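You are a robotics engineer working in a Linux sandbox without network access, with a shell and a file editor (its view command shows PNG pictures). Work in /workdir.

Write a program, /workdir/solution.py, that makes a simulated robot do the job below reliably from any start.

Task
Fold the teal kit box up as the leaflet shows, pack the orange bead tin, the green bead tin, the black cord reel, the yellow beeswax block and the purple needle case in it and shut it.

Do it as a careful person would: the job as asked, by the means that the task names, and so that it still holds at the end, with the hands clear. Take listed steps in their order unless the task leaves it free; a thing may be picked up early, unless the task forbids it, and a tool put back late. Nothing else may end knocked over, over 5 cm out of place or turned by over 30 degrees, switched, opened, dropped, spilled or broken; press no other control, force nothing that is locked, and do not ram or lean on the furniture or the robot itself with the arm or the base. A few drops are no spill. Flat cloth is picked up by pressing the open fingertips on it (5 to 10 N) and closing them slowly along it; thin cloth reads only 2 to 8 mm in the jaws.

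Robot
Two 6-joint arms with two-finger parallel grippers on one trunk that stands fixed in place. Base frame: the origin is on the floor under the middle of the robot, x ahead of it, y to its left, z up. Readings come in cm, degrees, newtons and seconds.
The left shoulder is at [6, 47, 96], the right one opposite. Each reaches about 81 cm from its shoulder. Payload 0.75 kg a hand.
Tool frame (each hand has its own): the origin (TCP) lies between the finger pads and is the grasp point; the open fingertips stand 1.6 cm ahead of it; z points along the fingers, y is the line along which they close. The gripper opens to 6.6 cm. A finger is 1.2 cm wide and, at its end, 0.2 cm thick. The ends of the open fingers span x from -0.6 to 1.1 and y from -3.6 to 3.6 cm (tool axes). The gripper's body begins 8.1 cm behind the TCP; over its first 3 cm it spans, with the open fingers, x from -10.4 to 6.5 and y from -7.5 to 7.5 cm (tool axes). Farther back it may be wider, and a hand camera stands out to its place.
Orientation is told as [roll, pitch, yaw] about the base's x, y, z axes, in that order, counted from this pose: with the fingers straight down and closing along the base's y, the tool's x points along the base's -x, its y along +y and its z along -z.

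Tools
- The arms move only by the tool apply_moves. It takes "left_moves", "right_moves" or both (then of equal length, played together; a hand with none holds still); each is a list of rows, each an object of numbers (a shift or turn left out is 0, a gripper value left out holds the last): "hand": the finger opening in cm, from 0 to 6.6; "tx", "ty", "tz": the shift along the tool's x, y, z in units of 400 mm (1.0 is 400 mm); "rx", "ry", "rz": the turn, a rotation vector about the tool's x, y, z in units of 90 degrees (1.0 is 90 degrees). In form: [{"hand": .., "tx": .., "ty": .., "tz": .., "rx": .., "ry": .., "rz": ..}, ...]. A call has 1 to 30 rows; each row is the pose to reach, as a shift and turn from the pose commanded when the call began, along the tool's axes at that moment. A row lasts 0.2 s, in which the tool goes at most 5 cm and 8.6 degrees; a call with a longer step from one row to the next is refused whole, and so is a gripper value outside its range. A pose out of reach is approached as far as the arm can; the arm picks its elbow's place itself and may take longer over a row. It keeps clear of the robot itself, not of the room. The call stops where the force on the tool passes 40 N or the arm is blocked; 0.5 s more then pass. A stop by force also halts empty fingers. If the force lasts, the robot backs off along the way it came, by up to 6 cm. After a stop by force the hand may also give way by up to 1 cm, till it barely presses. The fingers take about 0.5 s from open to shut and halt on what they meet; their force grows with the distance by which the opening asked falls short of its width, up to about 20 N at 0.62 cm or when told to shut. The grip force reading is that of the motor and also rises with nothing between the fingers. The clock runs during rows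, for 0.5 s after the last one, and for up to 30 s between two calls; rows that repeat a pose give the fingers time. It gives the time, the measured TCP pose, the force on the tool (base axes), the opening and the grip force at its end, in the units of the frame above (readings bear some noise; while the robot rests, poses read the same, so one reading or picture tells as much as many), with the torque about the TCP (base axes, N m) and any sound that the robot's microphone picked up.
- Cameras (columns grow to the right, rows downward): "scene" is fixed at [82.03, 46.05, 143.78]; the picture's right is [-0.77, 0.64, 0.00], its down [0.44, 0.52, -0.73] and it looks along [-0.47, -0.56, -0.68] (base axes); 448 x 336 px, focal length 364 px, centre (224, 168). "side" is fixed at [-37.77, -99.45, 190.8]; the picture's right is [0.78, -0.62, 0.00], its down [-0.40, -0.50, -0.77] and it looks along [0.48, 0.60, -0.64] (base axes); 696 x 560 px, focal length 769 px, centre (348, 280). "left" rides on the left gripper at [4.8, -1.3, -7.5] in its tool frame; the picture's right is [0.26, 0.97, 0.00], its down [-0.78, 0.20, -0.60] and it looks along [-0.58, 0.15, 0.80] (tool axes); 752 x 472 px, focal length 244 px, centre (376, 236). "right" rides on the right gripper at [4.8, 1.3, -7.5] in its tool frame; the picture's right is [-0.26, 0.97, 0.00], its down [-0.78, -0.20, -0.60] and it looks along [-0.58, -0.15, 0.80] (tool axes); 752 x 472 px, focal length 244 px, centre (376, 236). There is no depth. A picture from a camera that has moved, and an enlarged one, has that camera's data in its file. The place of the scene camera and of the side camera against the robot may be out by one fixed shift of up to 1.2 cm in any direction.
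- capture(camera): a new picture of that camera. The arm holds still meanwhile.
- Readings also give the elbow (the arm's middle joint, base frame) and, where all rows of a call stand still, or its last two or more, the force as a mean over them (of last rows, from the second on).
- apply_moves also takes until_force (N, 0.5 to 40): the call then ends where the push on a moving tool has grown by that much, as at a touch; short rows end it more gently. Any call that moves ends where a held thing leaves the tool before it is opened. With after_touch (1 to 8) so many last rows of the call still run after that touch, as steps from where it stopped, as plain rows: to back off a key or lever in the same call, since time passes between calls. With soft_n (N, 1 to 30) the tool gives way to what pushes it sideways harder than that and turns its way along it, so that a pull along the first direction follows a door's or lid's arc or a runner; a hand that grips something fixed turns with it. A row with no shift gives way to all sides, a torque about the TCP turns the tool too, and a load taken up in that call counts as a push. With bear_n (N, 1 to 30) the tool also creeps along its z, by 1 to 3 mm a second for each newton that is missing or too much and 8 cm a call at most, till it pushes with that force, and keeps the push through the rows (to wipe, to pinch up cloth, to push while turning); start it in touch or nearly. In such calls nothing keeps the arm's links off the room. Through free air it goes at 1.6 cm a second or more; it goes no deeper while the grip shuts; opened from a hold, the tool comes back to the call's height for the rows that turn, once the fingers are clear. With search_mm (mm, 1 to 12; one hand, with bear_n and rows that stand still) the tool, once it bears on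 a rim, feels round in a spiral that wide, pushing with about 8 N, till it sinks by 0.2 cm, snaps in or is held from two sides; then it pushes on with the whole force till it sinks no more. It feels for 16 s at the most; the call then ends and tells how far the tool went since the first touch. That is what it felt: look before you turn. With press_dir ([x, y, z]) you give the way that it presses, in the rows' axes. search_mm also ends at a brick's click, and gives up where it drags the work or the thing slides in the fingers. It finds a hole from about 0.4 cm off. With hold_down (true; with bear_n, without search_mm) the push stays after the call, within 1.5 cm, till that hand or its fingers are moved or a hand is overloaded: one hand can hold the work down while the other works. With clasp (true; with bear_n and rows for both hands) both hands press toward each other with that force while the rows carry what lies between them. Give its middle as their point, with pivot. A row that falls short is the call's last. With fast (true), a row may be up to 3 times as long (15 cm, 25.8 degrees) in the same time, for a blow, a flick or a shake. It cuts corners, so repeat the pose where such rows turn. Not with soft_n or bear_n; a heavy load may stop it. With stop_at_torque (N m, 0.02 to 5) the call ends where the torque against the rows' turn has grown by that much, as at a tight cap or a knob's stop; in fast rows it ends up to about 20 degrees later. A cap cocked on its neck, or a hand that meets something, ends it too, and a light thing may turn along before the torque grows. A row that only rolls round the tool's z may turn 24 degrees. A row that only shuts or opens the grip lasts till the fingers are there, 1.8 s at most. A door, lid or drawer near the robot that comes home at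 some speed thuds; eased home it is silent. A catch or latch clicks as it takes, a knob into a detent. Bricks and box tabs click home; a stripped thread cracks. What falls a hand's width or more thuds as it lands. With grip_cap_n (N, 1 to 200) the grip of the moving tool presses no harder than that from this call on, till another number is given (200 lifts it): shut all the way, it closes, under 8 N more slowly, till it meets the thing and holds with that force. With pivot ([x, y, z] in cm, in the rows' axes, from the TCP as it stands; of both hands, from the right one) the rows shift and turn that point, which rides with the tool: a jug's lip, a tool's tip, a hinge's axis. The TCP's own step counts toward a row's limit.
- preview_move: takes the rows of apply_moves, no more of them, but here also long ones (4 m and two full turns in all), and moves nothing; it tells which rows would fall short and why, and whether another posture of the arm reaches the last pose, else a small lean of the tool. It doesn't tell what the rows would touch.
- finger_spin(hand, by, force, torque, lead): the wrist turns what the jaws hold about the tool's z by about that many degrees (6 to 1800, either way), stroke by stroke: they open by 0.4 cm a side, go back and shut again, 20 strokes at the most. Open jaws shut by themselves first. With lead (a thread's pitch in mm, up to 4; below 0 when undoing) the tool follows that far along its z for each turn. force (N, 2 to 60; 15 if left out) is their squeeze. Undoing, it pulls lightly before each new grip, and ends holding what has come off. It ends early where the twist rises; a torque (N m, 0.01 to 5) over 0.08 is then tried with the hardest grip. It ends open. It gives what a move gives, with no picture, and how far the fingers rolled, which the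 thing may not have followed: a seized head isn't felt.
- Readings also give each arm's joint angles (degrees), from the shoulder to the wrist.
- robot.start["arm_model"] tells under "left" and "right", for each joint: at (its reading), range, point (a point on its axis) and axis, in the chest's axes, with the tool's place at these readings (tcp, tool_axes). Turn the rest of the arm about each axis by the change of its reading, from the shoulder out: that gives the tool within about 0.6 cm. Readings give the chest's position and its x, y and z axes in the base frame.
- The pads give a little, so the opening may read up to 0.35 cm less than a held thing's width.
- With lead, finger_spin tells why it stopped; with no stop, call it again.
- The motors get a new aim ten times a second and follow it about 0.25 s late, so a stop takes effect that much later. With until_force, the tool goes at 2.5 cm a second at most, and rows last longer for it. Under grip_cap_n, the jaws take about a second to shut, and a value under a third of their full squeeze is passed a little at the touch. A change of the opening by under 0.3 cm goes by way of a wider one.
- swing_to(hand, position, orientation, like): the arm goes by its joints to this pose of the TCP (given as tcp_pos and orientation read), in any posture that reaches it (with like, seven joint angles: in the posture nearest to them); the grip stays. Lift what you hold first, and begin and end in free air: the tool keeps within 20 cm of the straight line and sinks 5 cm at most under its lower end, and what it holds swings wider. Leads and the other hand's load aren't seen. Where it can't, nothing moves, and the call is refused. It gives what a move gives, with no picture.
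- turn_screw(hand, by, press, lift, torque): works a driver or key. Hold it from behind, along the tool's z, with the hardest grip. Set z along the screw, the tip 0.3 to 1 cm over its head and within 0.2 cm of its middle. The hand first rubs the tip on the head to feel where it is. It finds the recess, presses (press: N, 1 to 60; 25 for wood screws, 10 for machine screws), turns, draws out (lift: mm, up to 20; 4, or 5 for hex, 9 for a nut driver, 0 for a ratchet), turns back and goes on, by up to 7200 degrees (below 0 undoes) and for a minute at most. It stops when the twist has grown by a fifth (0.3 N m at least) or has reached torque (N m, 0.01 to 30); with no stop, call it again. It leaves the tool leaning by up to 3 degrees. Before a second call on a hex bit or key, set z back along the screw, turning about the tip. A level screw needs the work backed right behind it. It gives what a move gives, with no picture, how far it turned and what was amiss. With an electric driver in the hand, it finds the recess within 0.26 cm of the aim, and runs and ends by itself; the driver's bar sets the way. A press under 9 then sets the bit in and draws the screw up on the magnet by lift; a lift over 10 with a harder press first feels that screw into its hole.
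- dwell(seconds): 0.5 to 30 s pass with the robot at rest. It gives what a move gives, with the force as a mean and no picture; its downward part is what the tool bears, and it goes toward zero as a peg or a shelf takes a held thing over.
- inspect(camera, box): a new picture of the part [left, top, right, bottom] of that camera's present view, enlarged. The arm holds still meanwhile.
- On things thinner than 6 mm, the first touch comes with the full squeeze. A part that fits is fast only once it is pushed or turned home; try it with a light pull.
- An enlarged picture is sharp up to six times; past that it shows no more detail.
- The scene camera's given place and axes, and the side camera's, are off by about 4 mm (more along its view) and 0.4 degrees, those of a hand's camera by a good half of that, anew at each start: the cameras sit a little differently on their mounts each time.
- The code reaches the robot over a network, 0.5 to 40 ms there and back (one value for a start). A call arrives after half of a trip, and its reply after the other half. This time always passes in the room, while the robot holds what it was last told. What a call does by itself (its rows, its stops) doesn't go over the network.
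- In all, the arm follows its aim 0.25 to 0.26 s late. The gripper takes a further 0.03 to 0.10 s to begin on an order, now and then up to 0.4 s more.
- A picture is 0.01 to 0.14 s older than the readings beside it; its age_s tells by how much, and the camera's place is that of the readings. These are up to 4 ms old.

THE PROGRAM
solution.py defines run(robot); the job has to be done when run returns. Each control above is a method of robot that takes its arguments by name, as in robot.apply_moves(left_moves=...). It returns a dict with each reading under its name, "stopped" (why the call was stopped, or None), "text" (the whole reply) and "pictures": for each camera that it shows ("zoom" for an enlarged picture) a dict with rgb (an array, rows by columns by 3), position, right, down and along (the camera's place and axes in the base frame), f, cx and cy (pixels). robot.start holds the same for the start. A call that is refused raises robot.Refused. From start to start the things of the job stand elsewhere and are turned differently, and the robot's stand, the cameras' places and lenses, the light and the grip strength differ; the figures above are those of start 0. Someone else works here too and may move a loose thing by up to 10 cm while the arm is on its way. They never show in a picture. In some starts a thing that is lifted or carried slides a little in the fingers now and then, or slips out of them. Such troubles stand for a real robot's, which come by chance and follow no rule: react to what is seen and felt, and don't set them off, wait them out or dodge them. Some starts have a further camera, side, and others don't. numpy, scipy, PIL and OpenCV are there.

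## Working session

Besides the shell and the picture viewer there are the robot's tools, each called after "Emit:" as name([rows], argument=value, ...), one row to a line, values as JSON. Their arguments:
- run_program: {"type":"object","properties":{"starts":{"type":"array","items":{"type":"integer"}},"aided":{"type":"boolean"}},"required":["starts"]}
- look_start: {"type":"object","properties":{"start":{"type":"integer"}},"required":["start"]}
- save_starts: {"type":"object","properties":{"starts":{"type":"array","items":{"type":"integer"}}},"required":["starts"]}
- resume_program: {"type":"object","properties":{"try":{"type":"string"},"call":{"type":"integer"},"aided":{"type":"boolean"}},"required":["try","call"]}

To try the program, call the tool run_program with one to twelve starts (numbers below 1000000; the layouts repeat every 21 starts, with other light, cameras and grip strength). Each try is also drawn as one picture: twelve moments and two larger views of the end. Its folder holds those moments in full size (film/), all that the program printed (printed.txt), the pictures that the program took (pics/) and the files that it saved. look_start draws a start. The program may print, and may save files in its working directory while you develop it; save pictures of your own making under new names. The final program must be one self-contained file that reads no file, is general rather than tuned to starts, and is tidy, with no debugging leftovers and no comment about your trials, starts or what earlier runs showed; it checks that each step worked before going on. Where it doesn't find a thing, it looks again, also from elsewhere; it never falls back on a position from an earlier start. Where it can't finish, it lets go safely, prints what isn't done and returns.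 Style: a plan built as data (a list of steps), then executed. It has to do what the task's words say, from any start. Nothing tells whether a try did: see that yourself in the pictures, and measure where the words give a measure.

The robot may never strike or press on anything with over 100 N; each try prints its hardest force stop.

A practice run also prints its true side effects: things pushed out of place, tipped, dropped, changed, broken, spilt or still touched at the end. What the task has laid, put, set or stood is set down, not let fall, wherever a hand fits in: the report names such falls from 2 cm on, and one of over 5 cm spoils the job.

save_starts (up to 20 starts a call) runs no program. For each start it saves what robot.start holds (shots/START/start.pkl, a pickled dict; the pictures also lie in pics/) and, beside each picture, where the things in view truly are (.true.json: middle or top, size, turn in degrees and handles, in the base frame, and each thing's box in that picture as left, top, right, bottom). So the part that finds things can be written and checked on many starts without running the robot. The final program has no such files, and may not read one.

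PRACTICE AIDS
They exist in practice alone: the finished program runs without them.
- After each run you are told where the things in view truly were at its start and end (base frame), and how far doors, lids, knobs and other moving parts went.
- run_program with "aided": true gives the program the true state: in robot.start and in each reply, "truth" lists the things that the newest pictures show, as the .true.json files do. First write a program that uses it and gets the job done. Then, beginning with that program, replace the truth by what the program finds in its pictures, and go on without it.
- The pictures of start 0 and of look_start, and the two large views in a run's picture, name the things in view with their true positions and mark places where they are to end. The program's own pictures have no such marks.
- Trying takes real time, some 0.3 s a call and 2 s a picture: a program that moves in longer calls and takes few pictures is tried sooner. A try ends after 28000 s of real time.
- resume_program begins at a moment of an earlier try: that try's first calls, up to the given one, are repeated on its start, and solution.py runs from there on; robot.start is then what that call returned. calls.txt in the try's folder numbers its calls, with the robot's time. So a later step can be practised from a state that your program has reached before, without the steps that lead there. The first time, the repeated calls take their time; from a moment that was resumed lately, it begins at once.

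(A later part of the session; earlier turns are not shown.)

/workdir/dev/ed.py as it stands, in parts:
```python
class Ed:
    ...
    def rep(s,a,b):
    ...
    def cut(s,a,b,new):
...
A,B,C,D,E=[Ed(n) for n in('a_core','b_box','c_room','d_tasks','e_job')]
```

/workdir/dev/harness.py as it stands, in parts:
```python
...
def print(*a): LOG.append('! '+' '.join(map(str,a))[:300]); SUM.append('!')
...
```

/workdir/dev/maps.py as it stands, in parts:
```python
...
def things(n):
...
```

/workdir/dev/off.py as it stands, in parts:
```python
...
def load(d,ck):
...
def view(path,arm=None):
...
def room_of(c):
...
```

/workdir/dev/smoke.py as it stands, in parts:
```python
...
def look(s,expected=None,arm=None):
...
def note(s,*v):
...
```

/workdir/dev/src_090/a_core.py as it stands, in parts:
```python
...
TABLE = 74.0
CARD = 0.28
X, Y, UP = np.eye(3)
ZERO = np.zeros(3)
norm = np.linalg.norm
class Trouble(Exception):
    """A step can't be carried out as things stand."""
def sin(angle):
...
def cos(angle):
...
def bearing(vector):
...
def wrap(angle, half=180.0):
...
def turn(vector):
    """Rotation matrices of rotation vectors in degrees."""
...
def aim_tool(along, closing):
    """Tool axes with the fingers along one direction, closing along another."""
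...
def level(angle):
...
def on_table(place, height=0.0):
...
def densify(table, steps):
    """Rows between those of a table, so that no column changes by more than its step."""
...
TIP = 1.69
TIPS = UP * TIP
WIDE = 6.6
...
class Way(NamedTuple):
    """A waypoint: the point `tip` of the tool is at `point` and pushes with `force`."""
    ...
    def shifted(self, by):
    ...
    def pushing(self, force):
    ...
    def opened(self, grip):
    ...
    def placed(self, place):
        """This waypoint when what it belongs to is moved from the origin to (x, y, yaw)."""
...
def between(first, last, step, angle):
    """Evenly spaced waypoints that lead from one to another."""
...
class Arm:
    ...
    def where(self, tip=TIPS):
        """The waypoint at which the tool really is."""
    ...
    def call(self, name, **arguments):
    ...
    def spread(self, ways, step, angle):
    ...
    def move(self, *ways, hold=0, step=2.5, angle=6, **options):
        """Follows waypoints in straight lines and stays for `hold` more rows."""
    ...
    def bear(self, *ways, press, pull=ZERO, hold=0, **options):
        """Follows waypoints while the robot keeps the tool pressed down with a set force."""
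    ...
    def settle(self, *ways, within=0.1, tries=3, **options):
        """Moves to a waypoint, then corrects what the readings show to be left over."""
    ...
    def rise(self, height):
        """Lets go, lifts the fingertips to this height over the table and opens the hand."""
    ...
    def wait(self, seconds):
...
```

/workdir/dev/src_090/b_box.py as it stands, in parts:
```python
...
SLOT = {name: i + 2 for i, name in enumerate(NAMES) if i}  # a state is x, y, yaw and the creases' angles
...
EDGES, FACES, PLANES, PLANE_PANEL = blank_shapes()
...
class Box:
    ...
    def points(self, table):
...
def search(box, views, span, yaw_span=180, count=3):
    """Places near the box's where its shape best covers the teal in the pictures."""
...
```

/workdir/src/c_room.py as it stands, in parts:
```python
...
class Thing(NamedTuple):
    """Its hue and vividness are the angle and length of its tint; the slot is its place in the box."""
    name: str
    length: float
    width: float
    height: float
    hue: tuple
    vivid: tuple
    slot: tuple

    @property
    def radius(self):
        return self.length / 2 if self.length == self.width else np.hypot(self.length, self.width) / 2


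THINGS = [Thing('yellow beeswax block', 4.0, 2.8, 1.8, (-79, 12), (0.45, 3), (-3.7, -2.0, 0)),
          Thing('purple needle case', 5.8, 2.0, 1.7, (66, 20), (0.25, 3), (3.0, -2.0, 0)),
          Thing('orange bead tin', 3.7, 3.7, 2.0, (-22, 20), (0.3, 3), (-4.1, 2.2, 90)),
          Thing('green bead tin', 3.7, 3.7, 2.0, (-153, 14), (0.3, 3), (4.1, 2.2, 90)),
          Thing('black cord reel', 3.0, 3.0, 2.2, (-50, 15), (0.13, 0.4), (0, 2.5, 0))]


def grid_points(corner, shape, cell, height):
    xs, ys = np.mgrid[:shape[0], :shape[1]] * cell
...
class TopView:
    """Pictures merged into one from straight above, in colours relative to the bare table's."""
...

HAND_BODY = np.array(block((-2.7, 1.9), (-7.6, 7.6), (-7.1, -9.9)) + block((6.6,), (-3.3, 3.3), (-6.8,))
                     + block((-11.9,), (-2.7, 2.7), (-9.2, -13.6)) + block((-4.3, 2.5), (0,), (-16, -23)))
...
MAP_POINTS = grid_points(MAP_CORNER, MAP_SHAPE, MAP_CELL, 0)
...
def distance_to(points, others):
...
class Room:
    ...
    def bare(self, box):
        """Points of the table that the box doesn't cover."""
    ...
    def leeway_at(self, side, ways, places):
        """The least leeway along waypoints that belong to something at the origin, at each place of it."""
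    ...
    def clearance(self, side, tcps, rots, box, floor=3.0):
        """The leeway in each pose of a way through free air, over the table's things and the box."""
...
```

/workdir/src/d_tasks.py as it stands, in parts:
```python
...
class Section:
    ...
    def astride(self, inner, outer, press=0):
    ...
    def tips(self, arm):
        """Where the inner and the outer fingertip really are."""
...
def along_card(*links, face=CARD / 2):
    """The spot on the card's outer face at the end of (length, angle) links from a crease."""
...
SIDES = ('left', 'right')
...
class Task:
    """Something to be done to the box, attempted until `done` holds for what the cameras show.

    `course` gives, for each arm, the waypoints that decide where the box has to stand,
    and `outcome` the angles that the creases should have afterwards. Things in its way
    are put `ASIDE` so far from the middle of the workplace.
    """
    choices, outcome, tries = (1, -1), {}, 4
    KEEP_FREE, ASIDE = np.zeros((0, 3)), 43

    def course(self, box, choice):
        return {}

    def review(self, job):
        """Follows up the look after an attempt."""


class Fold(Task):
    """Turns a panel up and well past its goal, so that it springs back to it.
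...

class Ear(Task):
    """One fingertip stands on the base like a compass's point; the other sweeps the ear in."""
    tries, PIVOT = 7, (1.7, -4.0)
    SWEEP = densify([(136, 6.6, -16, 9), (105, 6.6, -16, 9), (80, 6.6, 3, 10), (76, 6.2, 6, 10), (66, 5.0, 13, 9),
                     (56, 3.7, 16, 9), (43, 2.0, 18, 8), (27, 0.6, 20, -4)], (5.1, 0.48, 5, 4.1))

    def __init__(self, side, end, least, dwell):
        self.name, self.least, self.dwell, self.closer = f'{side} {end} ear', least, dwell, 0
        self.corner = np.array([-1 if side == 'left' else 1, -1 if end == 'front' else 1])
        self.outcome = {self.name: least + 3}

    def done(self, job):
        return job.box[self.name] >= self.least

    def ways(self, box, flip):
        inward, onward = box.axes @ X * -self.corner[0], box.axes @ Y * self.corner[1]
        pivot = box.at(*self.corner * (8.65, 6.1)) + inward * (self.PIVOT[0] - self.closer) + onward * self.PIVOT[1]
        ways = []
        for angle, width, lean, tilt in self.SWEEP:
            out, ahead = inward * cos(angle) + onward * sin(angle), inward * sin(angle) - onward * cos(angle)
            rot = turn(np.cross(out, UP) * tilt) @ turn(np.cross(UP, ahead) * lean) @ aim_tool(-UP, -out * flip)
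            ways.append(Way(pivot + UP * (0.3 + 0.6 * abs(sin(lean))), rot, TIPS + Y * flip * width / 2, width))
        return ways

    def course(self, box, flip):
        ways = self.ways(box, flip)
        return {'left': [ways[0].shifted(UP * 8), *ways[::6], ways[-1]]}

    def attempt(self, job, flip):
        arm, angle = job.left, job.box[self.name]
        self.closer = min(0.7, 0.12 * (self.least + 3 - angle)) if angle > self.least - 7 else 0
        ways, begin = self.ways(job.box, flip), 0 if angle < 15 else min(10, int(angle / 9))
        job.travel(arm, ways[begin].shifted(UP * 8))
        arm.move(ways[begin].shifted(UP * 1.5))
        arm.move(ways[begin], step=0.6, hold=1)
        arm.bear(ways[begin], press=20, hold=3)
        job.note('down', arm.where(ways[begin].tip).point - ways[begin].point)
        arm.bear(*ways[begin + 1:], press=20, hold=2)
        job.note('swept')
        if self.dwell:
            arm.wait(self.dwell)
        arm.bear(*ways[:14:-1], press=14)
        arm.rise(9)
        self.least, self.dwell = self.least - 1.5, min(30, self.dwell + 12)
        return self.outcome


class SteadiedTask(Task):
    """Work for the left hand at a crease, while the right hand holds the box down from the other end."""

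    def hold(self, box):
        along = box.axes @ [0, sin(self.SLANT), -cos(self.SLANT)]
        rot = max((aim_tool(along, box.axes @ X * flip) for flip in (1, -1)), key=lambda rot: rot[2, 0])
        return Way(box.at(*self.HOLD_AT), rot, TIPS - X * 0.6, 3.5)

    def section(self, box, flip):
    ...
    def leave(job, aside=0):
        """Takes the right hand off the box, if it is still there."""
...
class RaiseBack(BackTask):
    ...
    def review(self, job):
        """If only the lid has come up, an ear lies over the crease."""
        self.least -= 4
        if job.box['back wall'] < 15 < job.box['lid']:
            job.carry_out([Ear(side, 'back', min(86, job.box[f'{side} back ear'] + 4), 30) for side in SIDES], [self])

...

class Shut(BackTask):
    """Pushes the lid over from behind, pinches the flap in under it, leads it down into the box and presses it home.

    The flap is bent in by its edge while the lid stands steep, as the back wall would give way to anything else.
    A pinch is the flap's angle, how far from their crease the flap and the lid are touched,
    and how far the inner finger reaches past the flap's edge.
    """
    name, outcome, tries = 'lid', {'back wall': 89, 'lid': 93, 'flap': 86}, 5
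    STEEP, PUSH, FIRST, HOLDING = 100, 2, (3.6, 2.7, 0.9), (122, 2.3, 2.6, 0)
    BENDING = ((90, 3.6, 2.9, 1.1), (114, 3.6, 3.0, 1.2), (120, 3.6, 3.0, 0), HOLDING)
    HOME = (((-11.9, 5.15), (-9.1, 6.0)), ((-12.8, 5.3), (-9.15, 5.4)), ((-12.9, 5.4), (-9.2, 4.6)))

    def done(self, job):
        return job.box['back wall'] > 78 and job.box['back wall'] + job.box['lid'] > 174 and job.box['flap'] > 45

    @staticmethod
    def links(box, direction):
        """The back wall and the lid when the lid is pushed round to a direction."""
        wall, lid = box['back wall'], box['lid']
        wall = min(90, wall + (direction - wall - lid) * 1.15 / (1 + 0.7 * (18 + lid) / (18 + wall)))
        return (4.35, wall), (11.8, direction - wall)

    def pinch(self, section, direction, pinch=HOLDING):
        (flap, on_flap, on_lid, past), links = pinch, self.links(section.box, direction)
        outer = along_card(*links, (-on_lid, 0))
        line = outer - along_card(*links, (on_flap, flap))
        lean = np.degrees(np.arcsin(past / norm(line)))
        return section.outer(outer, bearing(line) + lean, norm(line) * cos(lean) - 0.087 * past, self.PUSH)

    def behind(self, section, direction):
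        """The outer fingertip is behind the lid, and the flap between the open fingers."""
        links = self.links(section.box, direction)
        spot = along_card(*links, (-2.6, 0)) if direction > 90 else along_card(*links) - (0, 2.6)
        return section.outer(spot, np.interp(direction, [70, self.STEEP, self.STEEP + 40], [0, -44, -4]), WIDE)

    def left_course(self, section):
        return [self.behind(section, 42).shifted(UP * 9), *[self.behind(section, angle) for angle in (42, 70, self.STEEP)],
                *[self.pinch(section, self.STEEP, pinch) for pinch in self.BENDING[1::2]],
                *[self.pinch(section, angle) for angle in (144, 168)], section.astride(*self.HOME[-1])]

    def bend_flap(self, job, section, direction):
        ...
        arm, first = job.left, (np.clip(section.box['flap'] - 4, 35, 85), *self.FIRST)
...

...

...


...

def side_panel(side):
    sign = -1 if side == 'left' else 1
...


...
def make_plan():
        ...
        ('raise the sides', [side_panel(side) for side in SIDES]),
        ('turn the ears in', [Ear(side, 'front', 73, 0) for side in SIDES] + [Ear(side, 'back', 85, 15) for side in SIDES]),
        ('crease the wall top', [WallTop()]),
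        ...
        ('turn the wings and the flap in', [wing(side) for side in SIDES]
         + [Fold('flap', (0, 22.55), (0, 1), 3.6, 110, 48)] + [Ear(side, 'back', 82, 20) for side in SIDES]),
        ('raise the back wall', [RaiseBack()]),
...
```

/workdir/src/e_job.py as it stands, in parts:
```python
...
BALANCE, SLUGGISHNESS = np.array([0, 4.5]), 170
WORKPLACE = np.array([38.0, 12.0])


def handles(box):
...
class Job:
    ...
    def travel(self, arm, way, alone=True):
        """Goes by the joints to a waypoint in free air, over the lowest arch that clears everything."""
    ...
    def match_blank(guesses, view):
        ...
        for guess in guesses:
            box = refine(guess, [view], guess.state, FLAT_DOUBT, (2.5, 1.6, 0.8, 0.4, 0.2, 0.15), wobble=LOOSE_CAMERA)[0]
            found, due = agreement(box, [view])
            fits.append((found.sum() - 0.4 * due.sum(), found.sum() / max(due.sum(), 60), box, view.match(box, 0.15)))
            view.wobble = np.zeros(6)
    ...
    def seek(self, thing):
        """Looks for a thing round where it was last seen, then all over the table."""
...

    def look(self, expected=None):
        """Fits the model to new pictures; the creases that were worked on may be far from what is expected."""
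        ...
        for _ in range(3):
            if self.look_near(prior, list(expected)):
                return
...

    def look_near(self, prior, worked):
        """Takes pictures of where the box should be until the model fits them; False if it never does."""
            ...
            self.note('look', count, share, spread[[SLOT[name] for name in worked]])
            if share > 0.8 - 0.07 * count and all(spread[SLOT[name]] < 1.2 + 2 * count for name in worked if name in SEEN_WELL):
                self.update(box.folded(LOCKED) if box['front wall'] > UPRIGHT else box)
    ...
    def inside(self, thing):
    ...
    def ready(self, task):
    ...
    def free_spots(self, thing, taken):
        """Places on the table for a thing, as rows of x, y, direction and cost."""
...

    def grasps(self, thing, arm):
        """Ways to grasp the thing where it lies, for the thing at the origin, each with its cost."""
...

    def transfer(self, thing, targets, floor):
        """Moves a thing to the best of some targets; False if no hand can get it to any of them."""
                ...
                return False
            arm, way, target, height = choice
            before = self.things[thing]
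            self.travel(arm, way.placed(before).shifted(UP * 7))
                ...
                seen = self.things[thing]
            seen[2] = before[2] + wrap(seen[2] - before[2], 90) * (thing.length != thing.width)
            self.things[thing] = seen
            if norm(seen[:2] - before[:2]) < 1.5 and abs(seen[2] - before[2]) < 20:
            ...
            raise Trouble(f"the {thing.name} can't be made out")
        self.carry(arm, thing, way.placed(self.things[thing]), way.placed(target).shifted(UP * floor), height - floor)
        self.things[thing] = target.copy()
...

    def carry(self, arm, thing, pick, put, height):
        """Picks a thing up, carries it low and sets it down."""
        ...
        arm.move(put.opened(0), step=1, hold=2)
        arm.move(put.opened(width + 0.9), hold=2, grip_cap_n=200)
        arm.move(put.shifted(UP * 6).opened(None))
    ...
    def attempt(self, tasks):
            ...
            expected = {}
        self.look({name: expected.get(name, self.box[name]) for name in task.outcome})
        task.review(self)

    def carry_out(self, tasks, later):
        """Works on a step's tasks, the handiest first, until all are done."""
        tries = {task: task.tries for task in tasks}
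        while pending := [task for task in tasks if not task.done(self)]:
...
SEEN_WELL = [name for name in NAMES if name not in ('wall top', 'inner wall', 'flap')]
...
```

```bash
cd /workdir && python3 - <<'EOF'
import glob,re
for f in sorted(glob.glob('runs/0*_start*/log.txt')):
    t=open(f).read()
    m=re.search(r'^# lid call.*?^= tru (.*?)$',t,re.S|re.M)
    if m:
        first=re.search(r'BW-?\d+ LID-?\d+ FL-?\d+',m[0]); 
        print(f.split('/')[1], first[0] if first else '', '->',' '.join(re.findall(r'(?:BW|LID|FL|LW|RW)-?\d+',m[1])), 'maxFL',max(map(int,re.findall(r'FL(-?\d+)',m[0]))))
EOF
sed -n 1,75p src/b_box.py
```

```text
087_start0 BW38 LID34 FL55 -> BW51 LID52 FL14 LW85 RW84 maxFL 78
087_start1 BW36 LID36 FL56 -> BW51 LID53 FL12 LW86 RW84 maxFL 82
087_start2 BW36 LID37 FL52 -> BW36 LID33 FL66 LW86 RW80 maxFL 108
090_start0 BW40 LID0 FL52 -> BW50 LID37 FL58 LW100 RW97 maxFL 108
090_start1 BW40 LID0 FL51 -> BW50 LID36 FL56 LW99 RW98 maxFL 94
090_start3 BW39 LID-0 FL52 -> BW50 LID36 FL55 LW100 RW98 maxFL 87
090_start6 BW40 LID0 FL51 -> BW50 LID36 FL54 LW98 RW98 maxFL 101
090_start7 BW37 LID-0 FL54 -> BW87 LID96 FL84 LW99 RW98 maxFL 136
090_start9 BW40 LID0 FL52 -> BW50 LID36 FL56 LW99 RW98 maxFL 85
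091_start0 BW32 LID20 FL44 -> BW32 LID53 LW99 RW97 maxFL 81
091_start1 BW38 LID-0 FL52 -> BW49 LID32 FL20 LW96 RW93 maxFL 81
091_start10 BW39 LID-0 FL51 -> BW52 LID57 FL-35 LW99 RW98 maxFL 111
091_start12 BW38 LID-0 FL52 -> BW87 LID96 FL84 LW98 RW99 maxFL 125
091_start13 BW31 LID23 FL43 -> BW51 LID56 FL-23 LW94 RW99 maxFL 123
091_start14 BW37 LID-0 FL54 -> BW86 LID82 FL91 LW99 RW95 maxFL 114
091_start3 BW39 LID-0 FL52 -> BW52 LID58 FL-34 LW100 RW96 maxFL 81
091_start6 BW38 LID-0 FL52 -> BW48 LID18 FL53 LW96 RW103 maxFL 90
091_start8 BW38 LID-0 FL53 -> BW52 LID57 FL-26 LW99 RW98 maxFL 106

# ---------------------------------------------------------------- the box model

def rectangle(half, near, far):
    return [(-half, near), (half, near), (half, far), (-half, far)]


def blank_panels():
    """name: (parent, a point of the crease, the direction away from it, outlines) in the flat blank."""
    tabs = [[(s * 3.05, -15.5), (s * 3.25, -15.8), (s * 6.45, -15.8), (s * 6.6, -15.5)] for s in (1, -1)]
    panels = {
        'base': (None, (0, 0), (0, 1), [rectangle(8.65, -6.4, 6.4)]),
        'front wall': ('base', (0, -6.4), (0, -1), [rectangle(8.8, -10.7, -6.4)]),
        'wall top': ('front wall', (0, -10.7), (0, -1), [rectangle(8.43, -11.35, -10.7)]),
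        'inner wall': ('wall top', (0, -11.35), (0, -1),
                       [[(-8.15, -15.5), (8.15, -15.5), (8.42, -11.35), (-8.42, -11.35)]] + tabs),
        'back wall': ('base', (0, 6.4), (0, 1), [rectangle(8.75, 6.4, 10.75)]),
        'lid': ('back wall', (0, 10.75), (0, 1), [rectangle(8.2, 10.75, 22.55)]),
        'flap': ('lid', (0, 22.55), (0, 1), [[(-7.8, 22.55), (7.8, 22.55), (6.6, 26.15), (-6.6, 26.15)]]),
    }
    for name, s in (('left', -1), ('right', 1)):
        for part, parent, point, away, outline in (
                ('side', 'base', (8.65, 0), (1, 0), [(8.65, -6.1), (13, -6.1), (13, 6.15), (8.65, 6.15)]),
                ('front ear', name + ' side', (10.8, -6.1), (0, -1),
                 [(8.95, -6.1), (8.95, -11.65), (11.85, -11.65), (12.85, -9.7), (12.85, -6.1)]),
                ('back ear', name + ' side', (10.8, 6.15), (0, 1),
                 [(8.95, 6.15), (8.95, 11.2), (11.8, 11.2), (12.85, 9.25), (12.85, 6.15)]),
                ('wing', 'lid', (8.2, 18), (1, 0),
                 [(8.2, 11.45), (9.4, 11.9), (10.3, 12.95), (11.75, 15.35), (11.75, 20.65), (8.2, 21.95)])):
            mirror = np.array([s, 1])
            panels[f'{name} {part}'] = (parent, mirror * point, mirror * away, [mirror * outline])
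    return panels


PANELS = blank_panels()
NAMES = list(PANELS)
SLOT = {name: i + 2 for i, name in enumerate(NAMES) if i}  # a state is x, y, yaw and the creases' angles
STATE = len(NAMES) + 2


def blank_shapes():
    """Points along the card's edges, points on its faces, and the planes that bound each piece.

    A plane is its normal, its offset and whether it is teal, as the faces and the creases are.
    """
    edges, faces, planes, owners = [], [], [], []
    for i, (name, (_, _, _, outlines)) in enumerate(PANELS.items()):
        creases = [(point, away) for other, (parent, point, away, _) in PANELS.items() if parent and name in (other, parent)]
        for outline in outlines:
            corners = np.array(outline, float)
            bounds = [(0, 0, 1, CARD, 1), (0, 0, -1, 0, 1)]
            for a, b in zip(corners, np.roll(corners, -1, 0)):
                length = norm(b - a)
                along = (b - a) / length
                out = np.array([along[1], -along[0]])
                out *= np.sign(out @ (a - corners.mean(0)))
                bounds.append((*out, 0, out @ a, any(norm((np.array([a, b]) - point) @ away) < 0.01 for point, away in creases)))
                if length > 1:
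                    edges += [(i, *(a + along * t), z, *along, 0) for z in (0, CARD)
                              for t in np.linspace(0.3, length - 0.3, int(length / 0.55))]
            grid = np.mgrid[-12.6:13:1.4, -15.1:26:1.4].reshape(2, -1).T
            inside = np.all([grid @ bound[:2] < bound[3] for bound in bounds[2:]], 0)
            faces += [(i, *point, CARD / 2) for point in grid[inside]]
            planes.append(bounds + bounds[-1:] * (8 - len(bounds)))
            owners.append(i)
    return np.array(edges), np.array(faces), np.array(planes), np.array(owners)


def carried_by():
    """Entry [i, j] tells whether panel i turns with crease j."""
    table = np.eye(len(NAMES), dtype=bool)
    for i, name in enumerate(NAMES[1:], 1):
        table[i] |= table[NAMES.index(PANELS[name][0])]
    return table
```

```bash
cd /workdir && for s in 0 3 8 12; do echo == $s; awk '/^# lid/{n++} n==1' runs/091_start$s/log.txt | grep " look \|^= " | cut -c1-150; done; sed -n '/^def search/,$p' src/b_box.py; sed -n '/^def fit_box/,/^def search/p' src/b_box.py | head -60
```

```text
== 0
  790 look 0 0.88 [0.88,1.1,1.01] w6.58 g0 F-1/3 | BW32 LID53 FL-0 @34.1,20.5,1 t0
= est FW90 WT83 IW96 BW96 LID80 FL81 LS90 LF90 LB85 LW99 RS90 RF90 RB91 RW96 @34.6,20.6,1
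= tru FW89 WT94 IW85 BW32 LID53 LS90 LF90 LB84 LW99 RS90 RF90 RB87 RW97 @34.1,20.5,1 t0
== 3
  750 look 0 0.94 [] w6.60 g0 F2/-1 | BW38 LID-0 FL52 @33.7,15.9,-1 t0
  810 look 0 0.86 [0.84,0.97,1.01] w6.60 g0 F-2/2 | BW52 LID58 FL-34 @33.3,14.5,9 t0
= est FW90 WT83 IW96 BW100 LID74 FL81 LS90 LF90 LB87 LW100 RS90 RF90 RB89 RW97 @33.4,14.5,9
= tru FW89 WT94 IW85 BW52 LID58 FL-34 LS90 LF90 LB90 LW100 RS90 RF90 RB89 RW96 @33.3,14.5,9 t0
== 8
  825 look 0 0.94 [] w6.61 g0 F3/-1 | BW38 LID-0 FL53 @33.5,15.9,0 t0
  885 look 0 0.82 [3.19,3.97,1.02] w6.58 g0 F-2/3 | BW38 LID57 FL-26 @33.6,16.3,1 t0
  887 look 1 0.85 [0.9,0.88,38.9] w6.58 g0 F0/2 | BW52 LID57 FL-26 @33.6,16.3,1 t0
= est FW90 WT83 IW96 BW50 LID58 FL106 LS90 LF90 LB90 LW98 RS90 RF90 RB86 RW96 @34.0,16.3,1
= tru FW89 WT94 IW85 BW52 LID57 FL-26 LS90 LF90 LB90 LW99 RS90 RF90 RB87 RW98 @33.6,16.3,1 t0
== 12
  855 look 0 0.86 [1.0,5.21,7.24] w6.60 g0 F-0/3 | BW87 LID96 FL84 @36.4,13.5,-3 t0
  857 look 1 0.92 [1.0,1.05,0.82] w6.60 g0 F0/3 | BW87 LID96 FL84 @36.4,13.5,-3 t0
= est FW90 WT83 IW96 BW87 LID92 FL61 LS90 LF90 LB84 LW98 RS90 RF90 RB87 RW100 @36.4,13.8,-3
= tru FW89 WT90 IW89 BW87 LID96 FL84 LS90 LF90 LB89 LW98 RS90 RF90 RB89 RW99 @36.4,13.5,-3 t0
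def search(box, views, span, yaw_span=180, count=3):
    """Places near the box's where its shape best covers the teal in the pictures."""
    shape = box.moved((0, 0, 0)).points(FACES)

    def scan(points, middle, reach, step, yaws):
        shifts = np.mgrid[-reach:reach + 0.1:step, -reach:reach + 0.1:step, 0:1].reshape(3, -1).T + [*middle, 0]
        results = []
        for yaw in yaws:
            spots = points @ turn(UP * yaw).T + shifts[:, None]
            cover = sum(view.sample(view.card, view.project(spots)[0]).sum(1) for view in views)
            results.append((cover.max(), *shifts[cover.argmax(), :2], wrap(yaw)))
        return sorted(results, reverse=True)

    rough = []
    for _, *place in scan(shape[::3], box.state[:2], span, 2.0, box.state[2] + np.arange(-yaw_span, yaw_span + 1, 10.0)):
        if len(rough) < count and all(abs(wrap(place[2] - other[2])) > 25 for other in rough):
            rough.append(place)
    return [box.moved(scan(shape, place[:2], 2.1, 0.7, place[2] + np.arange(-9, 10, 3.0))[0][1:]) for place in rough]


def guess_creases(box, views, names, doubt):
    """Tries other angles for some creases and keeps the state that fits best."""
    chosen = CARRIED[EDGE_PANEL][:, [NAMES.index(name) for name in names]].any(1) & (np.arange(len(EDGES)) % 2 == 0)
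    ticks = np.arange(0, 111, (5, 11, 18)[min(len(names), 3) - 1])
    trials = [box.folded(dict(zip(names, angles)))
              for angles in np.stack(np.meshgrid(*[ticks] * len(names)), -1).reshape(-1, len(names))]
    trials.sort(key=lambda trial: -merit(trial, views, 0.15 + 0.15 * len(names), chosen))
    fits = [refine(trial, views, trial.state, doubt, (0.6, 0.3, 0.2))[0] for trial in trials[:len(names) + 1]]
    best = max(fits, key=lambda fit: merit(fit, views))
    gain = agreement(best, views)[0].sum() - agreement(box, views)[0].sum()
    return best if gain > 2 and merit(best, views) > merit(box, views) else box


def fit_box(box, views, doubt):
    """The state that fits the pictures, its spread, and the share of due edges that were found."""
    prior = box.state
    fits = [refine(box, views, prior, doubt, radii)[0] for radii in ((1.6, 0.8, 0.4, 0.2), (0.5, 0.3, 0.2))]
    box = max(fits, key=lambda fit: merit(fit, views))
    groups = [['left side'], ['right side'], ['front wall', 'wall top', 'inner wall'], ['back wall', 'lid']]
    groups += [[name] for name in NAMES if name.endswith(('ear', 'wing', 'flap'))]
    for group in groups:
        found, due = agreement(box, views)
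        names = [name for name in group if doubt[SLOT[name]] > 5]
        panels = [NAMES.index(name) for name in group]
        if names and any(found[i] < 0.6 * due[i] + 1 for i in panels if NAMES[i] != 'wall top'):
            box = guess_creases(box, views, names, doubt)
    box, spread = refine(box, views, box.state, doubt, (0.2,))
    found, due = agreement(box, views)
    return box, spread, found.sum() / max(due.sum(), 60)

def fit_box(box, views, doubt):
    """The state that fits the pictures, its spread, and the share of due edges that were found."""
    prior = box.state
    fits = [refine(box, views, prior, doubt, radii)[0] for radii in ((1.6, 0.8, 0.4, 0.2), (0.5, 0.3, 0.2))]
    box = max(fits, key=lambda fit: merit(fit, views))
    groups = [['left side'], ['right side'], ['front wall', 'wall top', 'inner wall'], ['back wall', 'lid']]
    groups += [[name] for name in NAMES if name.endswith(('ear', 'wing', 'flap'))]
    for group in groups:
        found, due = agreement(box, views)
        names = [name for name in group if doubt[SLOT[name]] > 5]
        panels = [NAMES.index(name) for name in group]
        if names and any(found[i] < 0.6 * due[i] + 1 for i in panels if NAMES[i] != 'wall top'):
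            box = guess_creases(box, views, names, doubt)
    box, spread = refine(box, views, box.state, doubt, (0.2,))
    found, due = agreement(box, views)
    return box, spread, found.sum() / max(due.sum(), 60)
```

```bash
cd /workdir && cp -r src dev/src_091 && cat dev/ed.py && cat > /tmp/e1.py <<'EOF'
from ed import *
# ---- ears
D.cut("class Ear(Task):","class SteadiedTask(Task):",'''class Ear(Task):
    """One fingertip stands on the base like a compass's point; the other sweeps the ear in.

    A row of `SWEEP` is the second finger's direction and distance from the first, and the hand's lean and tilt.
    """
    tries, PIVOT, STEPS = 7, (1.7, -4.0), (5.1, 0.48, 5, 4.1)
    SWEEP = [(136, 6.6, -16, 9), (105, 6.6, -16, 9), (80, 6.6, 3, 10), (76, 6.2, 6, 10), (66, 5.0, 13, 9),
             (56, 3.7, 16, 9), (43, 2.0, 18, 8), (27, 0.6, 20, -4)]

    def __init__(self, side, end, least=73, dwell=0):
        self.name, self.least, self.dwell, self.sweep = f'{side} {end} ear', least, dwell, np.array(self.SWEEP)
        self.corner = np.array([-1 if side == 'left' else 1, -1 if end == 'front' else 1])
        self.outcome = {self.name: least + 4}

    def done(self, job):
        return job.box[self.name] >= self.least

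    def ways(self, box, flip):
        inward, onward = box.axes @ X * -self.corner[0], box.axes @ Y * self.corner[1]
        pivot = box.at(*self.corner * (8.65, 6.1)) + inward * self.PIVOT[0] + onward * self.PIVOT[1]
        ways = []
        for angle, width, lean, tilt in densify(self.sweep, self.STEPS):
            out, ahead = inward * cos(angle) + onward * sin(angle), inward * sin(angle) - onward * cos(angle)
            rot = turn(np.cross(out, UP) * tilt) @ turn(np.cross(UP, ahead) * lean) @ aim_tool(-UP, -out * flip)
            ways.append(Way(pivot + UP * (0.3 + 0.6 * abs(sin(lean))), rot, TIPS + Y * flip * width / 2, width))
        return ways

    def course(self, box, flip):
        ways = self.ways(box, flip)
        return {'left': [ways[0].shifted(UP * 8), *ways[::6], ways[-1]]}

    def attempt(self, job, flip):
        angle = job.box[self.name]
        return self.turn_in(job, self.ways(job.box, flip)[0 if angle < 15 else min(10, int(angle / 9)):])

    def turn_in(self, job, ways):
        arm = job.left
        job.travel(arm, ways[0].shifted(UP * 8))
        arm.settle(ways[0].shifted(UP * 1.2), within=0.25, tries=1)
        arm.move(ways[0], step=0.6, hold=1)
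        arm.bear(ways[0], press=20, hold=3)
        job.note('down', (arm.where(ways[0].tip).point - ways[0].point) @ job.box.axes)
        arm.bear(*ways[1:], press=20, hold=2)
        job.note('swept', (arm.where(ways[-1].tip).point - ways[-1].point) @ job.box.axes)
        if self.dwell:
            arm.wait(self.dwell)
        arm.bear(*ways[:-13:-1], press=14)
        arm.rise(9)
        self.least, self.dwell = self.least - 1.5, min(30, self.dwell + 12)
        return self.outcome


class BackEar(Ear):
    """Takes a back ear farther in than a right angle, as it would jam on the rising back wall otherwise.

    This needs the sides held fast by the front wall. The compass's point stands out of the ear's way.
    """
    PIVOT, STEPS = (3.2, -4.7), (3, 0.35, 5, 2)
    SWEEP = [(100, 6.6, 0, 3), (97, 4.9, 0, 7), (94, 4.0, 0, 8), (100, 3.25, 0, 8), (112, 2.85, 0, 8), (124, 2.5, 0, 8)]

    def __init__(self, side, least=87):
        super().__init__(side, 'back', least, 10)

    def attempt(self, job, flip):
        ways = self.ways(job.box, flip)
        self.sweep[-1, 0] = min(138, self.sweep[-1, 0] + 5)
        return self.turn_in(job, ways)


''')
D.rep("job.carry_out([Ear(side, 'back', min(86, job.box[f'{side} back ear'] + 4), 30) for side in SIDES], [self])",
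      "job.carry_out([BackEar(side, min(92, job.box[f'{side} back ear'] + 4)) for side in SIDES], [self])")
D.rep("[Ear(side, 'front', 73, 0) for side in SIDES] + [Ear(side, 'back', 85, 15) for side in SIDES]),","[Ear(side, 'front') for side in SIDES] + [Ear(side, 'back', 70) for side in SIDES]),")
D.rep("[Fold('flap', (0, 22.55), (0, 1), 3.6, 110, 48)] + [Ear(side, 'back', 82, 20) for side in SIDES]),","[Fold('flap', (0, 22.55), (0, 1), 3.6, 132, 60)] + [BackEar(side) for side in SIDES]),")
# ---- shut
D.cut("class Shut(BackTask):","def side_panel(side):",'''class Shut(BackTask):
    """Pushes the lid over from behind, pinches the flap in under it, leads it down into the box and presses it home.

    The flap is bent in while the lid stands upright, as the back wall would give way to that later.
    A pinch is the flap's angle and how far from their crease the flap and the lid are touched.
    """
    name, outcome, tries, looks = 'lid', {'back wall': 89, 'lid': 93, 'flap': 86}, 6, 2
    STEEP, PUSH, FIRST, HOLDING = 93, 3, (2.8, 1.7), (128, 2.4, 2.8)
    BENDING = ((90, 2.8, 2.2), (112, 2.7, 2.6), HOLDING)
    HOME = (((-11.9, 5.15), (-9.1, 6.0)), ((-12.8, 5.3), (-9.15, 5.4)), ((-12.9, 5.4), (-9.2, 4.6)))

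    def done(self, job):
        return 78 < job.box['back wall'] < 95 and self.direction(job.box) > 175 and job.box['flap'] > 45

    @staticmethod
    def direction(box):
        return box['back wall'] + box['lid']

    def tucked(self, box):
        """Only the flap in the box keeps the lid this low."""
        return self.direction(box) > 150

    @staticmethod
    def links(box, direction):
        """The back wall and the lid when the lid is pushed round to a direction."""
        wall, lid = box['back wall'], box['lid']
        wall = min(90, wall + (direction - wall - lid) * 1.15 / (1 + 0.7 * (18 + lid) / (18 + wall)))
        return (4.35, wall), (11.8, direction - wall)

    def pinch(self, section, direction, pinch=HOLDING):
        (flap, on_flap, on_lid), links = pinch, self.links(section.box, direction)
        outer = along_card(*links, (-on_lid, 0))
        line = outer - along_card(*links, (on_flap, flap))
        return section.outer(outer, bearing(line), norm(line), self.PUSH)

    def behind(self, section, direction):
        """The outer fingertip is behind the lid, and the flap between the open fingers."""
        links = self.links(section.box, direction)
        spot = along_card(*links, (-2.6, 0)) if direction > 90 else along_card(*links) - (0, 2.6)
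        return section.outer(spot, np.interp(direction, [70, self.STEEP, self.STEEP + 40], [0, -44, -4]), WIDE)

    def left_course(self, section):
        return [self.behind(section, 42).shifted(UP * 9), *[self.behind(section, angle) for angle in (42, 70, self.STEEP)],
                self.pinch(section, self.STEEP, (60, *self.FIRST)), *[self.pinch(section, angle) for angle in (self.STEEP, 144, 168)],
                section.astride(*self.HOME[-1])]

    def course(self, box, flip):
        if self.tucked(box):
            return {'left': [self.section(box, flip).astride(*self.HOME[-1]).shifted(UP * height) for height in (6, 0)]}
        return super().course(box, flip)

    def attempt(self, job, flip):
        if not self.tucked(job.box):
            return super().attempt(job, flip)
        section = self.section(job.box, flip)
        job.travel(job.left, section.astride(*self.HOME[1]).shifted(UP * 7))
        job.left.move(section.astride(*self.HOME[1]).shifted(UP * 3))
        self.press_home(job, section, self.HOME[1:])
        return self.outcome

    def bend_flap(self, job, section, direction):
        """Gets the flap and the lid between the fingertips, bent so far that they don't slip out."""
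        arm, first = job.left, (np.clip(section.box['flap'] - 4, 35, 66), *self.FIRST)
        spot, tilt = along_card(*self.links(section.box, direction), (-self.FIRST[1], 0)), direction - 147
        arm.settle(section.outer(spot, tilt, WIDE), within=0.2, tries=1)
        arm.move(section.outer(spot, tilt, 5.6), section.outer(spot, tilt, 4.8), hold=1)
        pinches = densify([first, *self.BENDING], (4, 0.17, 0.2))
        give = np.interp([pinch[0] for pinch in pinches], [first[0], 110], [0, 0.018 * section.box['lid']])
        ways = [self.pinch(section, direction, pinch).shifted(-UP * sink) for pinch, sink in zip(pinches, give)]
        narrowest = ways[-1].grip - 0.15
        grips = narrowest + np.round((np.minimum.accumulate([way.grip for way in ways]) - narrowest - 0.05) / 0.32) * 0.32
        for part in np.array_split(np.arange(len(ways)), 6):
            arm.settle(*[ways[i].opened(grips[i]) for i in part], within=0.25, tries=1)
            job.note('bend', section.tips(arm))

    def lead(self, job, section, first, last):
        arm = job.left
        arm.settle(*[self.pinch(section, angle).opened(None) for angle in np.linspace(first, last, 7)], within=0.25, tries=1)
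        job.note('lead', last, section.tips(arm))
        if arm.squeeze < 0.8 or norm(arm.where(arm.way.tip).point - arm.way.point) > 1:
            raise Trouble("the lid doesn't follow the fingers")

    @staticmethod
    def press_home(job, section, stages):
        arm = job.left
        for spots in stages:
            arm.settle(section.astride(*spots, press=4), within=0.25, tries=1, step=1.2)
            job.note('home', section.tips(arm))
        arm.move(arm.way.shifted(-UP * 0.4).pushing(-UP * 11), hold=2)
        arm.wait(8)
        job.note('pressed', section.tips(arm))
        arm.move(arm.way.shifted(UP * 1.5).pushing(ZERO), hold=1)
        arm.rise(18)

    def work(self, job, section):
        arm, first = job.left, self.direction(job.box)
        steep = max(self.STEEP, first + 8)
        start = self.behind(section, first).shifted(section.out * np.interp(first, [70, 95], [1.4, 0.6]))
        job.travel(arm, start.shifted(-10 * start.rot[:, 2]), alone=False)
        arm.move(start)
        arm.settle(*[self.behind(section, angle) for angle in np.linspace(first, steep, 16)], within=0.15, tries=2)
        job.note('over', section.tips(arm))
        self.bend_flap(job, section, steep)
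        self.lead(job, section, steep, 126)
        self.lead(job, section, 126, 144)
        self.leave(job, 18)
        self.lead(job, section, 144, 158)
        self.lead(job, section, 158, 168)
        self.press_home(job, section, self.HOME)


class Pack(Task):
    """Puts a thing in its slot, by way of a spot on the table if no hand reaches both."""
    tries, patience = 8, 3

    def __init__(self, thing):
        self.thing, self.name = thing, thing.name

    def done(self, job):
        return job.inside(self.thing)

    def attempt(self, job, _):
        thing, (x, y, angle) = self.thing, self.thing.slot
        slots = np.array([(*job.box.at(x, y)[:2], job.box.place[2] + angle + half, 0) for half in (0, 180)])
        if not job.transfer(thing, slots, CARD):
            spots = job.free_spots(thing, job.box.points(FACES))
            spots[:, 3] += (norm(spots[:, :2] - (33, job.box.place[1] - 4), axis=1) / 4
                            - 4 * np.clip(job.onward(thing, spots[:, :3], slots[:, :3]), -4, 2)
                            + 20 * (norm(spots[:, :2] - job.things[thing][:2], axis=1) < 2))
            if not job.transfer(thing, spots, 0):
                raise Trouble(f'no hand can take the {self.name}')
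        return {}

    def review(self, job):
        if self.thing not in job.spot({self.thing, *filter(job.inside, THINGS)}, job.views, 2.2):
            job.seek(self.thing)


''')
D.rep('''    are put `ASIDE` so far from the middle of the workplace.
    """
    choices, outcome, tries = (1, -1), {}, 4
''','''    are put `ASIDE` so far from the middle of the workplace. Of its `tries`, `patience` are made
    in a row before the step's other tasks get a turn; each is judged by at least `looks` pictures.
    """
    choices, outcome, tries, patience, looks = (1, -1), {}, 4, 20, 1
''')
# ---- job
E.rep("def look(self, expected=None):","def look(self, expected=None, looks=1):")
E.rep("self.look_near(prior, list(expected)):","self.look_near(prior, list(expected), looks):")
E.rep("def look_near(self, prior, worked):","def look_near(self, prior, worked, looks):")
E.rep("            if share > 0.8 - 0.07 * count and all(spread[SLOT[name]] < 1.2 + 2 * count for name in worked if name in SEEN_WELL):",
"""            sharp = all(spread[SLOT[name]] < 1.2 + 2 * count for name in worked if name in SEEN_WELL)
            if share > 0.8 - 0.07 * count and sharp and count + 1 >= looks:""")
E.rep("for name in task.outcome})\n        task.review","for name in task.outcome}, task.looks)\n        task.review")
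E.cut("        tries = {task: task.tries for task in tasks}","\n\nFLAT_DOUBT",'''        tried = dict.fromkeys(tasks, 0)
        while pending := [task for task in tasks if not task.done(self)]:
            pending.sort(key=lambda task: (tried[task] // task.patience, not tried[task] % task.patience, not self.ready(task)))
            if tried[pending[0]] == pending[0].tries:
                raise Trouble(f"the {pending[0].name} doesn't stay as it should")
            tried[pending[0]] += 1
            self.attempt(pending + later)
''')
E.cut("    def grasps(self, thing, arm):","    def transfer(self, thing, targets, floor):",'''    def onward(self, thing, spots, slots):
        """For each spot, the leeway with which a hand could take a thing on from there to one of its slots."""
        best = np.full(len(spots), -9.0)
        for arm in self.arms:
            for closing, lean in ((closing, lean) for closing in (90, 270) for lean in LEANS):
                ways = [thing.grasp(closing, lean).shifted(UP * height) for height in (0, 7)]
                at_slot = self.room.leeway_at(arm.side, ways, slots).max()
                best = np.maximum(best, np.minimum(at_slot, self.room.leeway_at(arm.side, ways, spots)))
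        return best.reshape(-1, 8).max(1).repeat(8) if thing.round else best

    def grasps(self, thing, arm):
        """Ways to grasp the thing where it lies, for the thing at the origin, each with its cost."""
        place, card, options = self.things[thing], KDTree(np.vstack([self.box.points(EDGES), self.box.points(FACES)])), []
        others = [(spot[:2], other.radius * 0.9) for other, spot in self.things.items() if other is not thing]
        for closing in range(0, 360, 15 if thing.round else 90):
            for lean in LEANS:
                way = thing.grasp(closing, lean)
                spare = self.room.leeway_at(arm.side, [way, way.shifted(UP * 7)], place[None])[0]
                if spare > 0.4:
                    fingers = way.placed(place).tcp + finger_backs(way.grip) @ way.placed(place).rot.T
                    room = min(card.query(fingers)[0].min() - 0.5, *[norm(fingers[:4, :2] - at, axis=1).min() - radius for at, radius in others])
                    lengthwise = closing % 180 == 0 and not thing.round
                    options.append((abs(lean) / 8 + 4 * lengthwise - min(spare, 2.5) - 4 * min(room, 1.2), closing, way))
        return options

    def low_path(self, thing, first, last):
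        """Waypoints on which a held thing just clears the table, the other things and the card."""
        others = [(*place[:2], TABLE + 2.5, other.radius) for other, place in self.things.items() if other is not thing]
        obstacles = np.vstack([np.pad(self.box.points(EDGES), ((0, 0), (0, 1))), others])
        path = [first] + between(first, last, 2, 6)
        gaps = norm(np.array([way.point for way in path])[:, None, :2] - obstacles[:, :2], axis=2) - obstacles[:, 3]
        heights = obstacles[:, 2] - TABLE + 0.75 - 1.2 * np.maximum(0, gaps - thing.radius - 1.2)
        return [way.shifted(UP * max(1.3, height)).opened(0) for way, height in zip(path, heights.max(1))]

    def choose_transfer(self, thing, targets, floor):
        """The arm, the grasp and the target for the cheapest way of moving a thing to one of the targets."""
        options, passable, place = [], [], self.things[thing]
        for arm in self.arms:
            grasps = sorted(self.grasps(thing, arm), key=lambda option: option[0])
            for cost, closing, way in grasps[:None if floor else 12]:
                places = targets[:, :3] - UP * (closing + 90) * thing.round
                spare = self.room.leeway_at(arm.side, [way, way.shifted(UP * 6)], places)
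                costs = cost + targets[:, 3] - np.minimum(spare, 2.5) + abs(wrap(places[:, 2] - place[2])) / 120
                if thing.round or closing % 180 or not floor:
                    options += [(costs[i] + (arm is self.right), arm, way, places[i]) for i in np.argsort(costs) if spare[i] > 0.4][:6]
        for cost, arm, way, target in sorted(options, key=lambda option: option[0])[:150]:
            path = self.low_path(thing, way.placed(place), way.placed(target))
            height = max(each.point[2] for each in path) - way.point[2]
            room = self.room.clearance(arm.side, np.array([w.tcp for w in path]), np.array([w.rot for w in path]), self.box, 0)
            if room.min() > -0.1 and height < 7.5:
                passable.append((cost + height, arm, way, target))
                if len(passable) > 11:
                    break
        return min(passable, key=lambda option: option[0])[1:] if passable else None

''')
E.rep("            arm, way, target, height = choice\n","            arm, way, target = choice\n")
E.rep("* (thing.length != thing.width)\n","* (not thing.round)\n")
E.rep("self.carry(arm, thing, way.placed(self.things[thing]), way.placed(target).shifted(UP * floor), height - floor)","self.carry(arm, thing, way.placed(self.things[thing]), way.placed(target), floor)")
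E.cut("    def carry(self, arm, thing, pick, put, height):","        arm.move(put.opened(width + 0.9)",'''    def carry(self, arm, thing, pick, put, floor):
        """Picks a thing up, carries it low and sets it down on a floor."""
        path, put = self.low_path(thing, pick, put), put.shifted(UP * floor)
        arm.settle(pick.shifted(UP * 2.6), within=0.15)
        arm.move(pick, step=1, hold=1)
        arm.move(pick.opened(0), hold=3, grip_cap_n=12)
        width = arm.width
        for ways in ([], path[:1], path[1:]):
            if ways:
                arm.move(*ways, step=3.3)
            self.note('carry', arm.width, max([0] + [way.point[2] - pick.point[2] for way in ways]))
            if not thing.width - 0.6 < arm.width < thing.length + 0.3:
                raise Trouble(f"the {thing.name} isn't in the hand")
        arm.settle(path[-1], within=0.15)
        arm.move(put.opened(0), step=1, hold=2)
''')
E.rep("WORKPLACE = np.array([38.0, 12.0])\n","WORKPLACE = np.array([38.0, 12.0])\nLEANS = (0, -12, 12, -24, 24, -35, 35)\n")
C.rep('''    @property
    def radius(self):
        return self.length / 2 if self.length == self.width else np.hypot(self.length, self.width) / 2
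''','''    @property
    def round(self):
        return self.length == self.width

    @property
    def radius(self):
        return self.length / 2 if self.round else np.hypot(self.length, self.width) / 2

    def grasp(self, closing, lean):
        """The hand round this thing at the origin, closing in a direction and leaning across it."""
        rot = turn(level(closing) * lean) @ aim_tool(-UP, level(closing))
        return Way(on_table(ZERO, 0.55 + 0.6 * abs(sin(lean))), rot, grip=min(WIDE, 2 + (self.width if closing % 180 else self.length)))
''')
C.rep("(-4.1, 2.2, 90)","(-4.5, 2.2, 90)"); C.rep("(4.1, 2.2, 90)","(4.5, 2.2, 90)")
C.rep("HAND_BODY = np.array(",'''def finger_backs(width):
    """Points on the backs of the opened fingers, from their ends up."""
    return np.array([(x, side * (width / 2 + 0.2 + 0.3 * up), TIP - up) for up in (0, 2, 4) for side in (1, -1) for x in (-0.6, 0.8)])


HAND_BODY = np.array(''')
EOF
PYTHONPATH=dev python3 /tmp/e1.py && cat > /tmp/p2.py <<'EOF'
exec(open('/workdir/dev/off.py').read())
d='runs/091_start4'; c,arms,box=load(d,328); room=room_of(c)
for n in (333,335,337,339):
    v=view(f'{d}/pics/{n}_left.png',arms['left']); top=TopView([v],MAP_POINTS+UP*1.9,room.bare(box))
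    for at in ((27.8,14.5),):
        m=(norm(top.points[...,:2]-at,axis=2)<1.0)&top.seen
        if m.any(): print(n,m.sum(),np.percentile(top.hue[m],[10,50,90]).round(),np.percentile(top.vivid[m],[10,50,90]).round(2),np.percentile(top.light[m],[10,50,90]).round(2))
    ok=top.seen&(room.to_clutter>1.5)&(MAP_POINTS[...,0]>25)&(MAP_POINTS[...,1]>-10)&(distance_to(MAP_POINTS,box.points(FACES))>4)
    print('  table',np.percentile(top.vivid[ok],[50,90]).round(2),np.percentile(top.light[ok],[50,90,99]).round(2))
EOF
python3 /tmp/p2.py
```

```text
class Ed:
    def __init__(s,name): s.p='/workdir/src/'+name+'.py'; s.s=open(s.p).read()
    def rep(s,a,b):
        assert s.s.count(a)==1,(s.s.count(a),a); s.s=s.s.replace(a,b); s.save()
    def cut(s,a,b,new):
        i=s.s.index(a); j=s.s.index(b,i); s.s=s.s[:i]+new+s.s[j:]; s.save()
    def save(s): open(s.p,'w').write(s.s)
A,B,C,D,E=[Ed(n) for n in('a_core','b_box','c_room','d_tasks','e_job')]
333 48 [105. 106. 109.] [0.2  0.21 0.25] [0.36 0.48 0.61]
  table [0.01 0.1 ] [0.01 0.14 0.3 ]
335 48 [110. 111. 113.] [0.12 0.14 0.16] [0.33 0.38 0.45]
  table [0.01 0.13] [0.01 0.09 0.27]
337 48 [108. 109. 111.] [0.17 0.18 0.19] [0.3  0.38 0.46]
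  table [0.01 0.1 ] [0.03 0.09 0.27]
339 48 [107. 108. 110.] [0.16 0.17 0.19] [0.14 0.22 0.33]
  table [0.01 0.04] [0.03 0.1  0.26]
```

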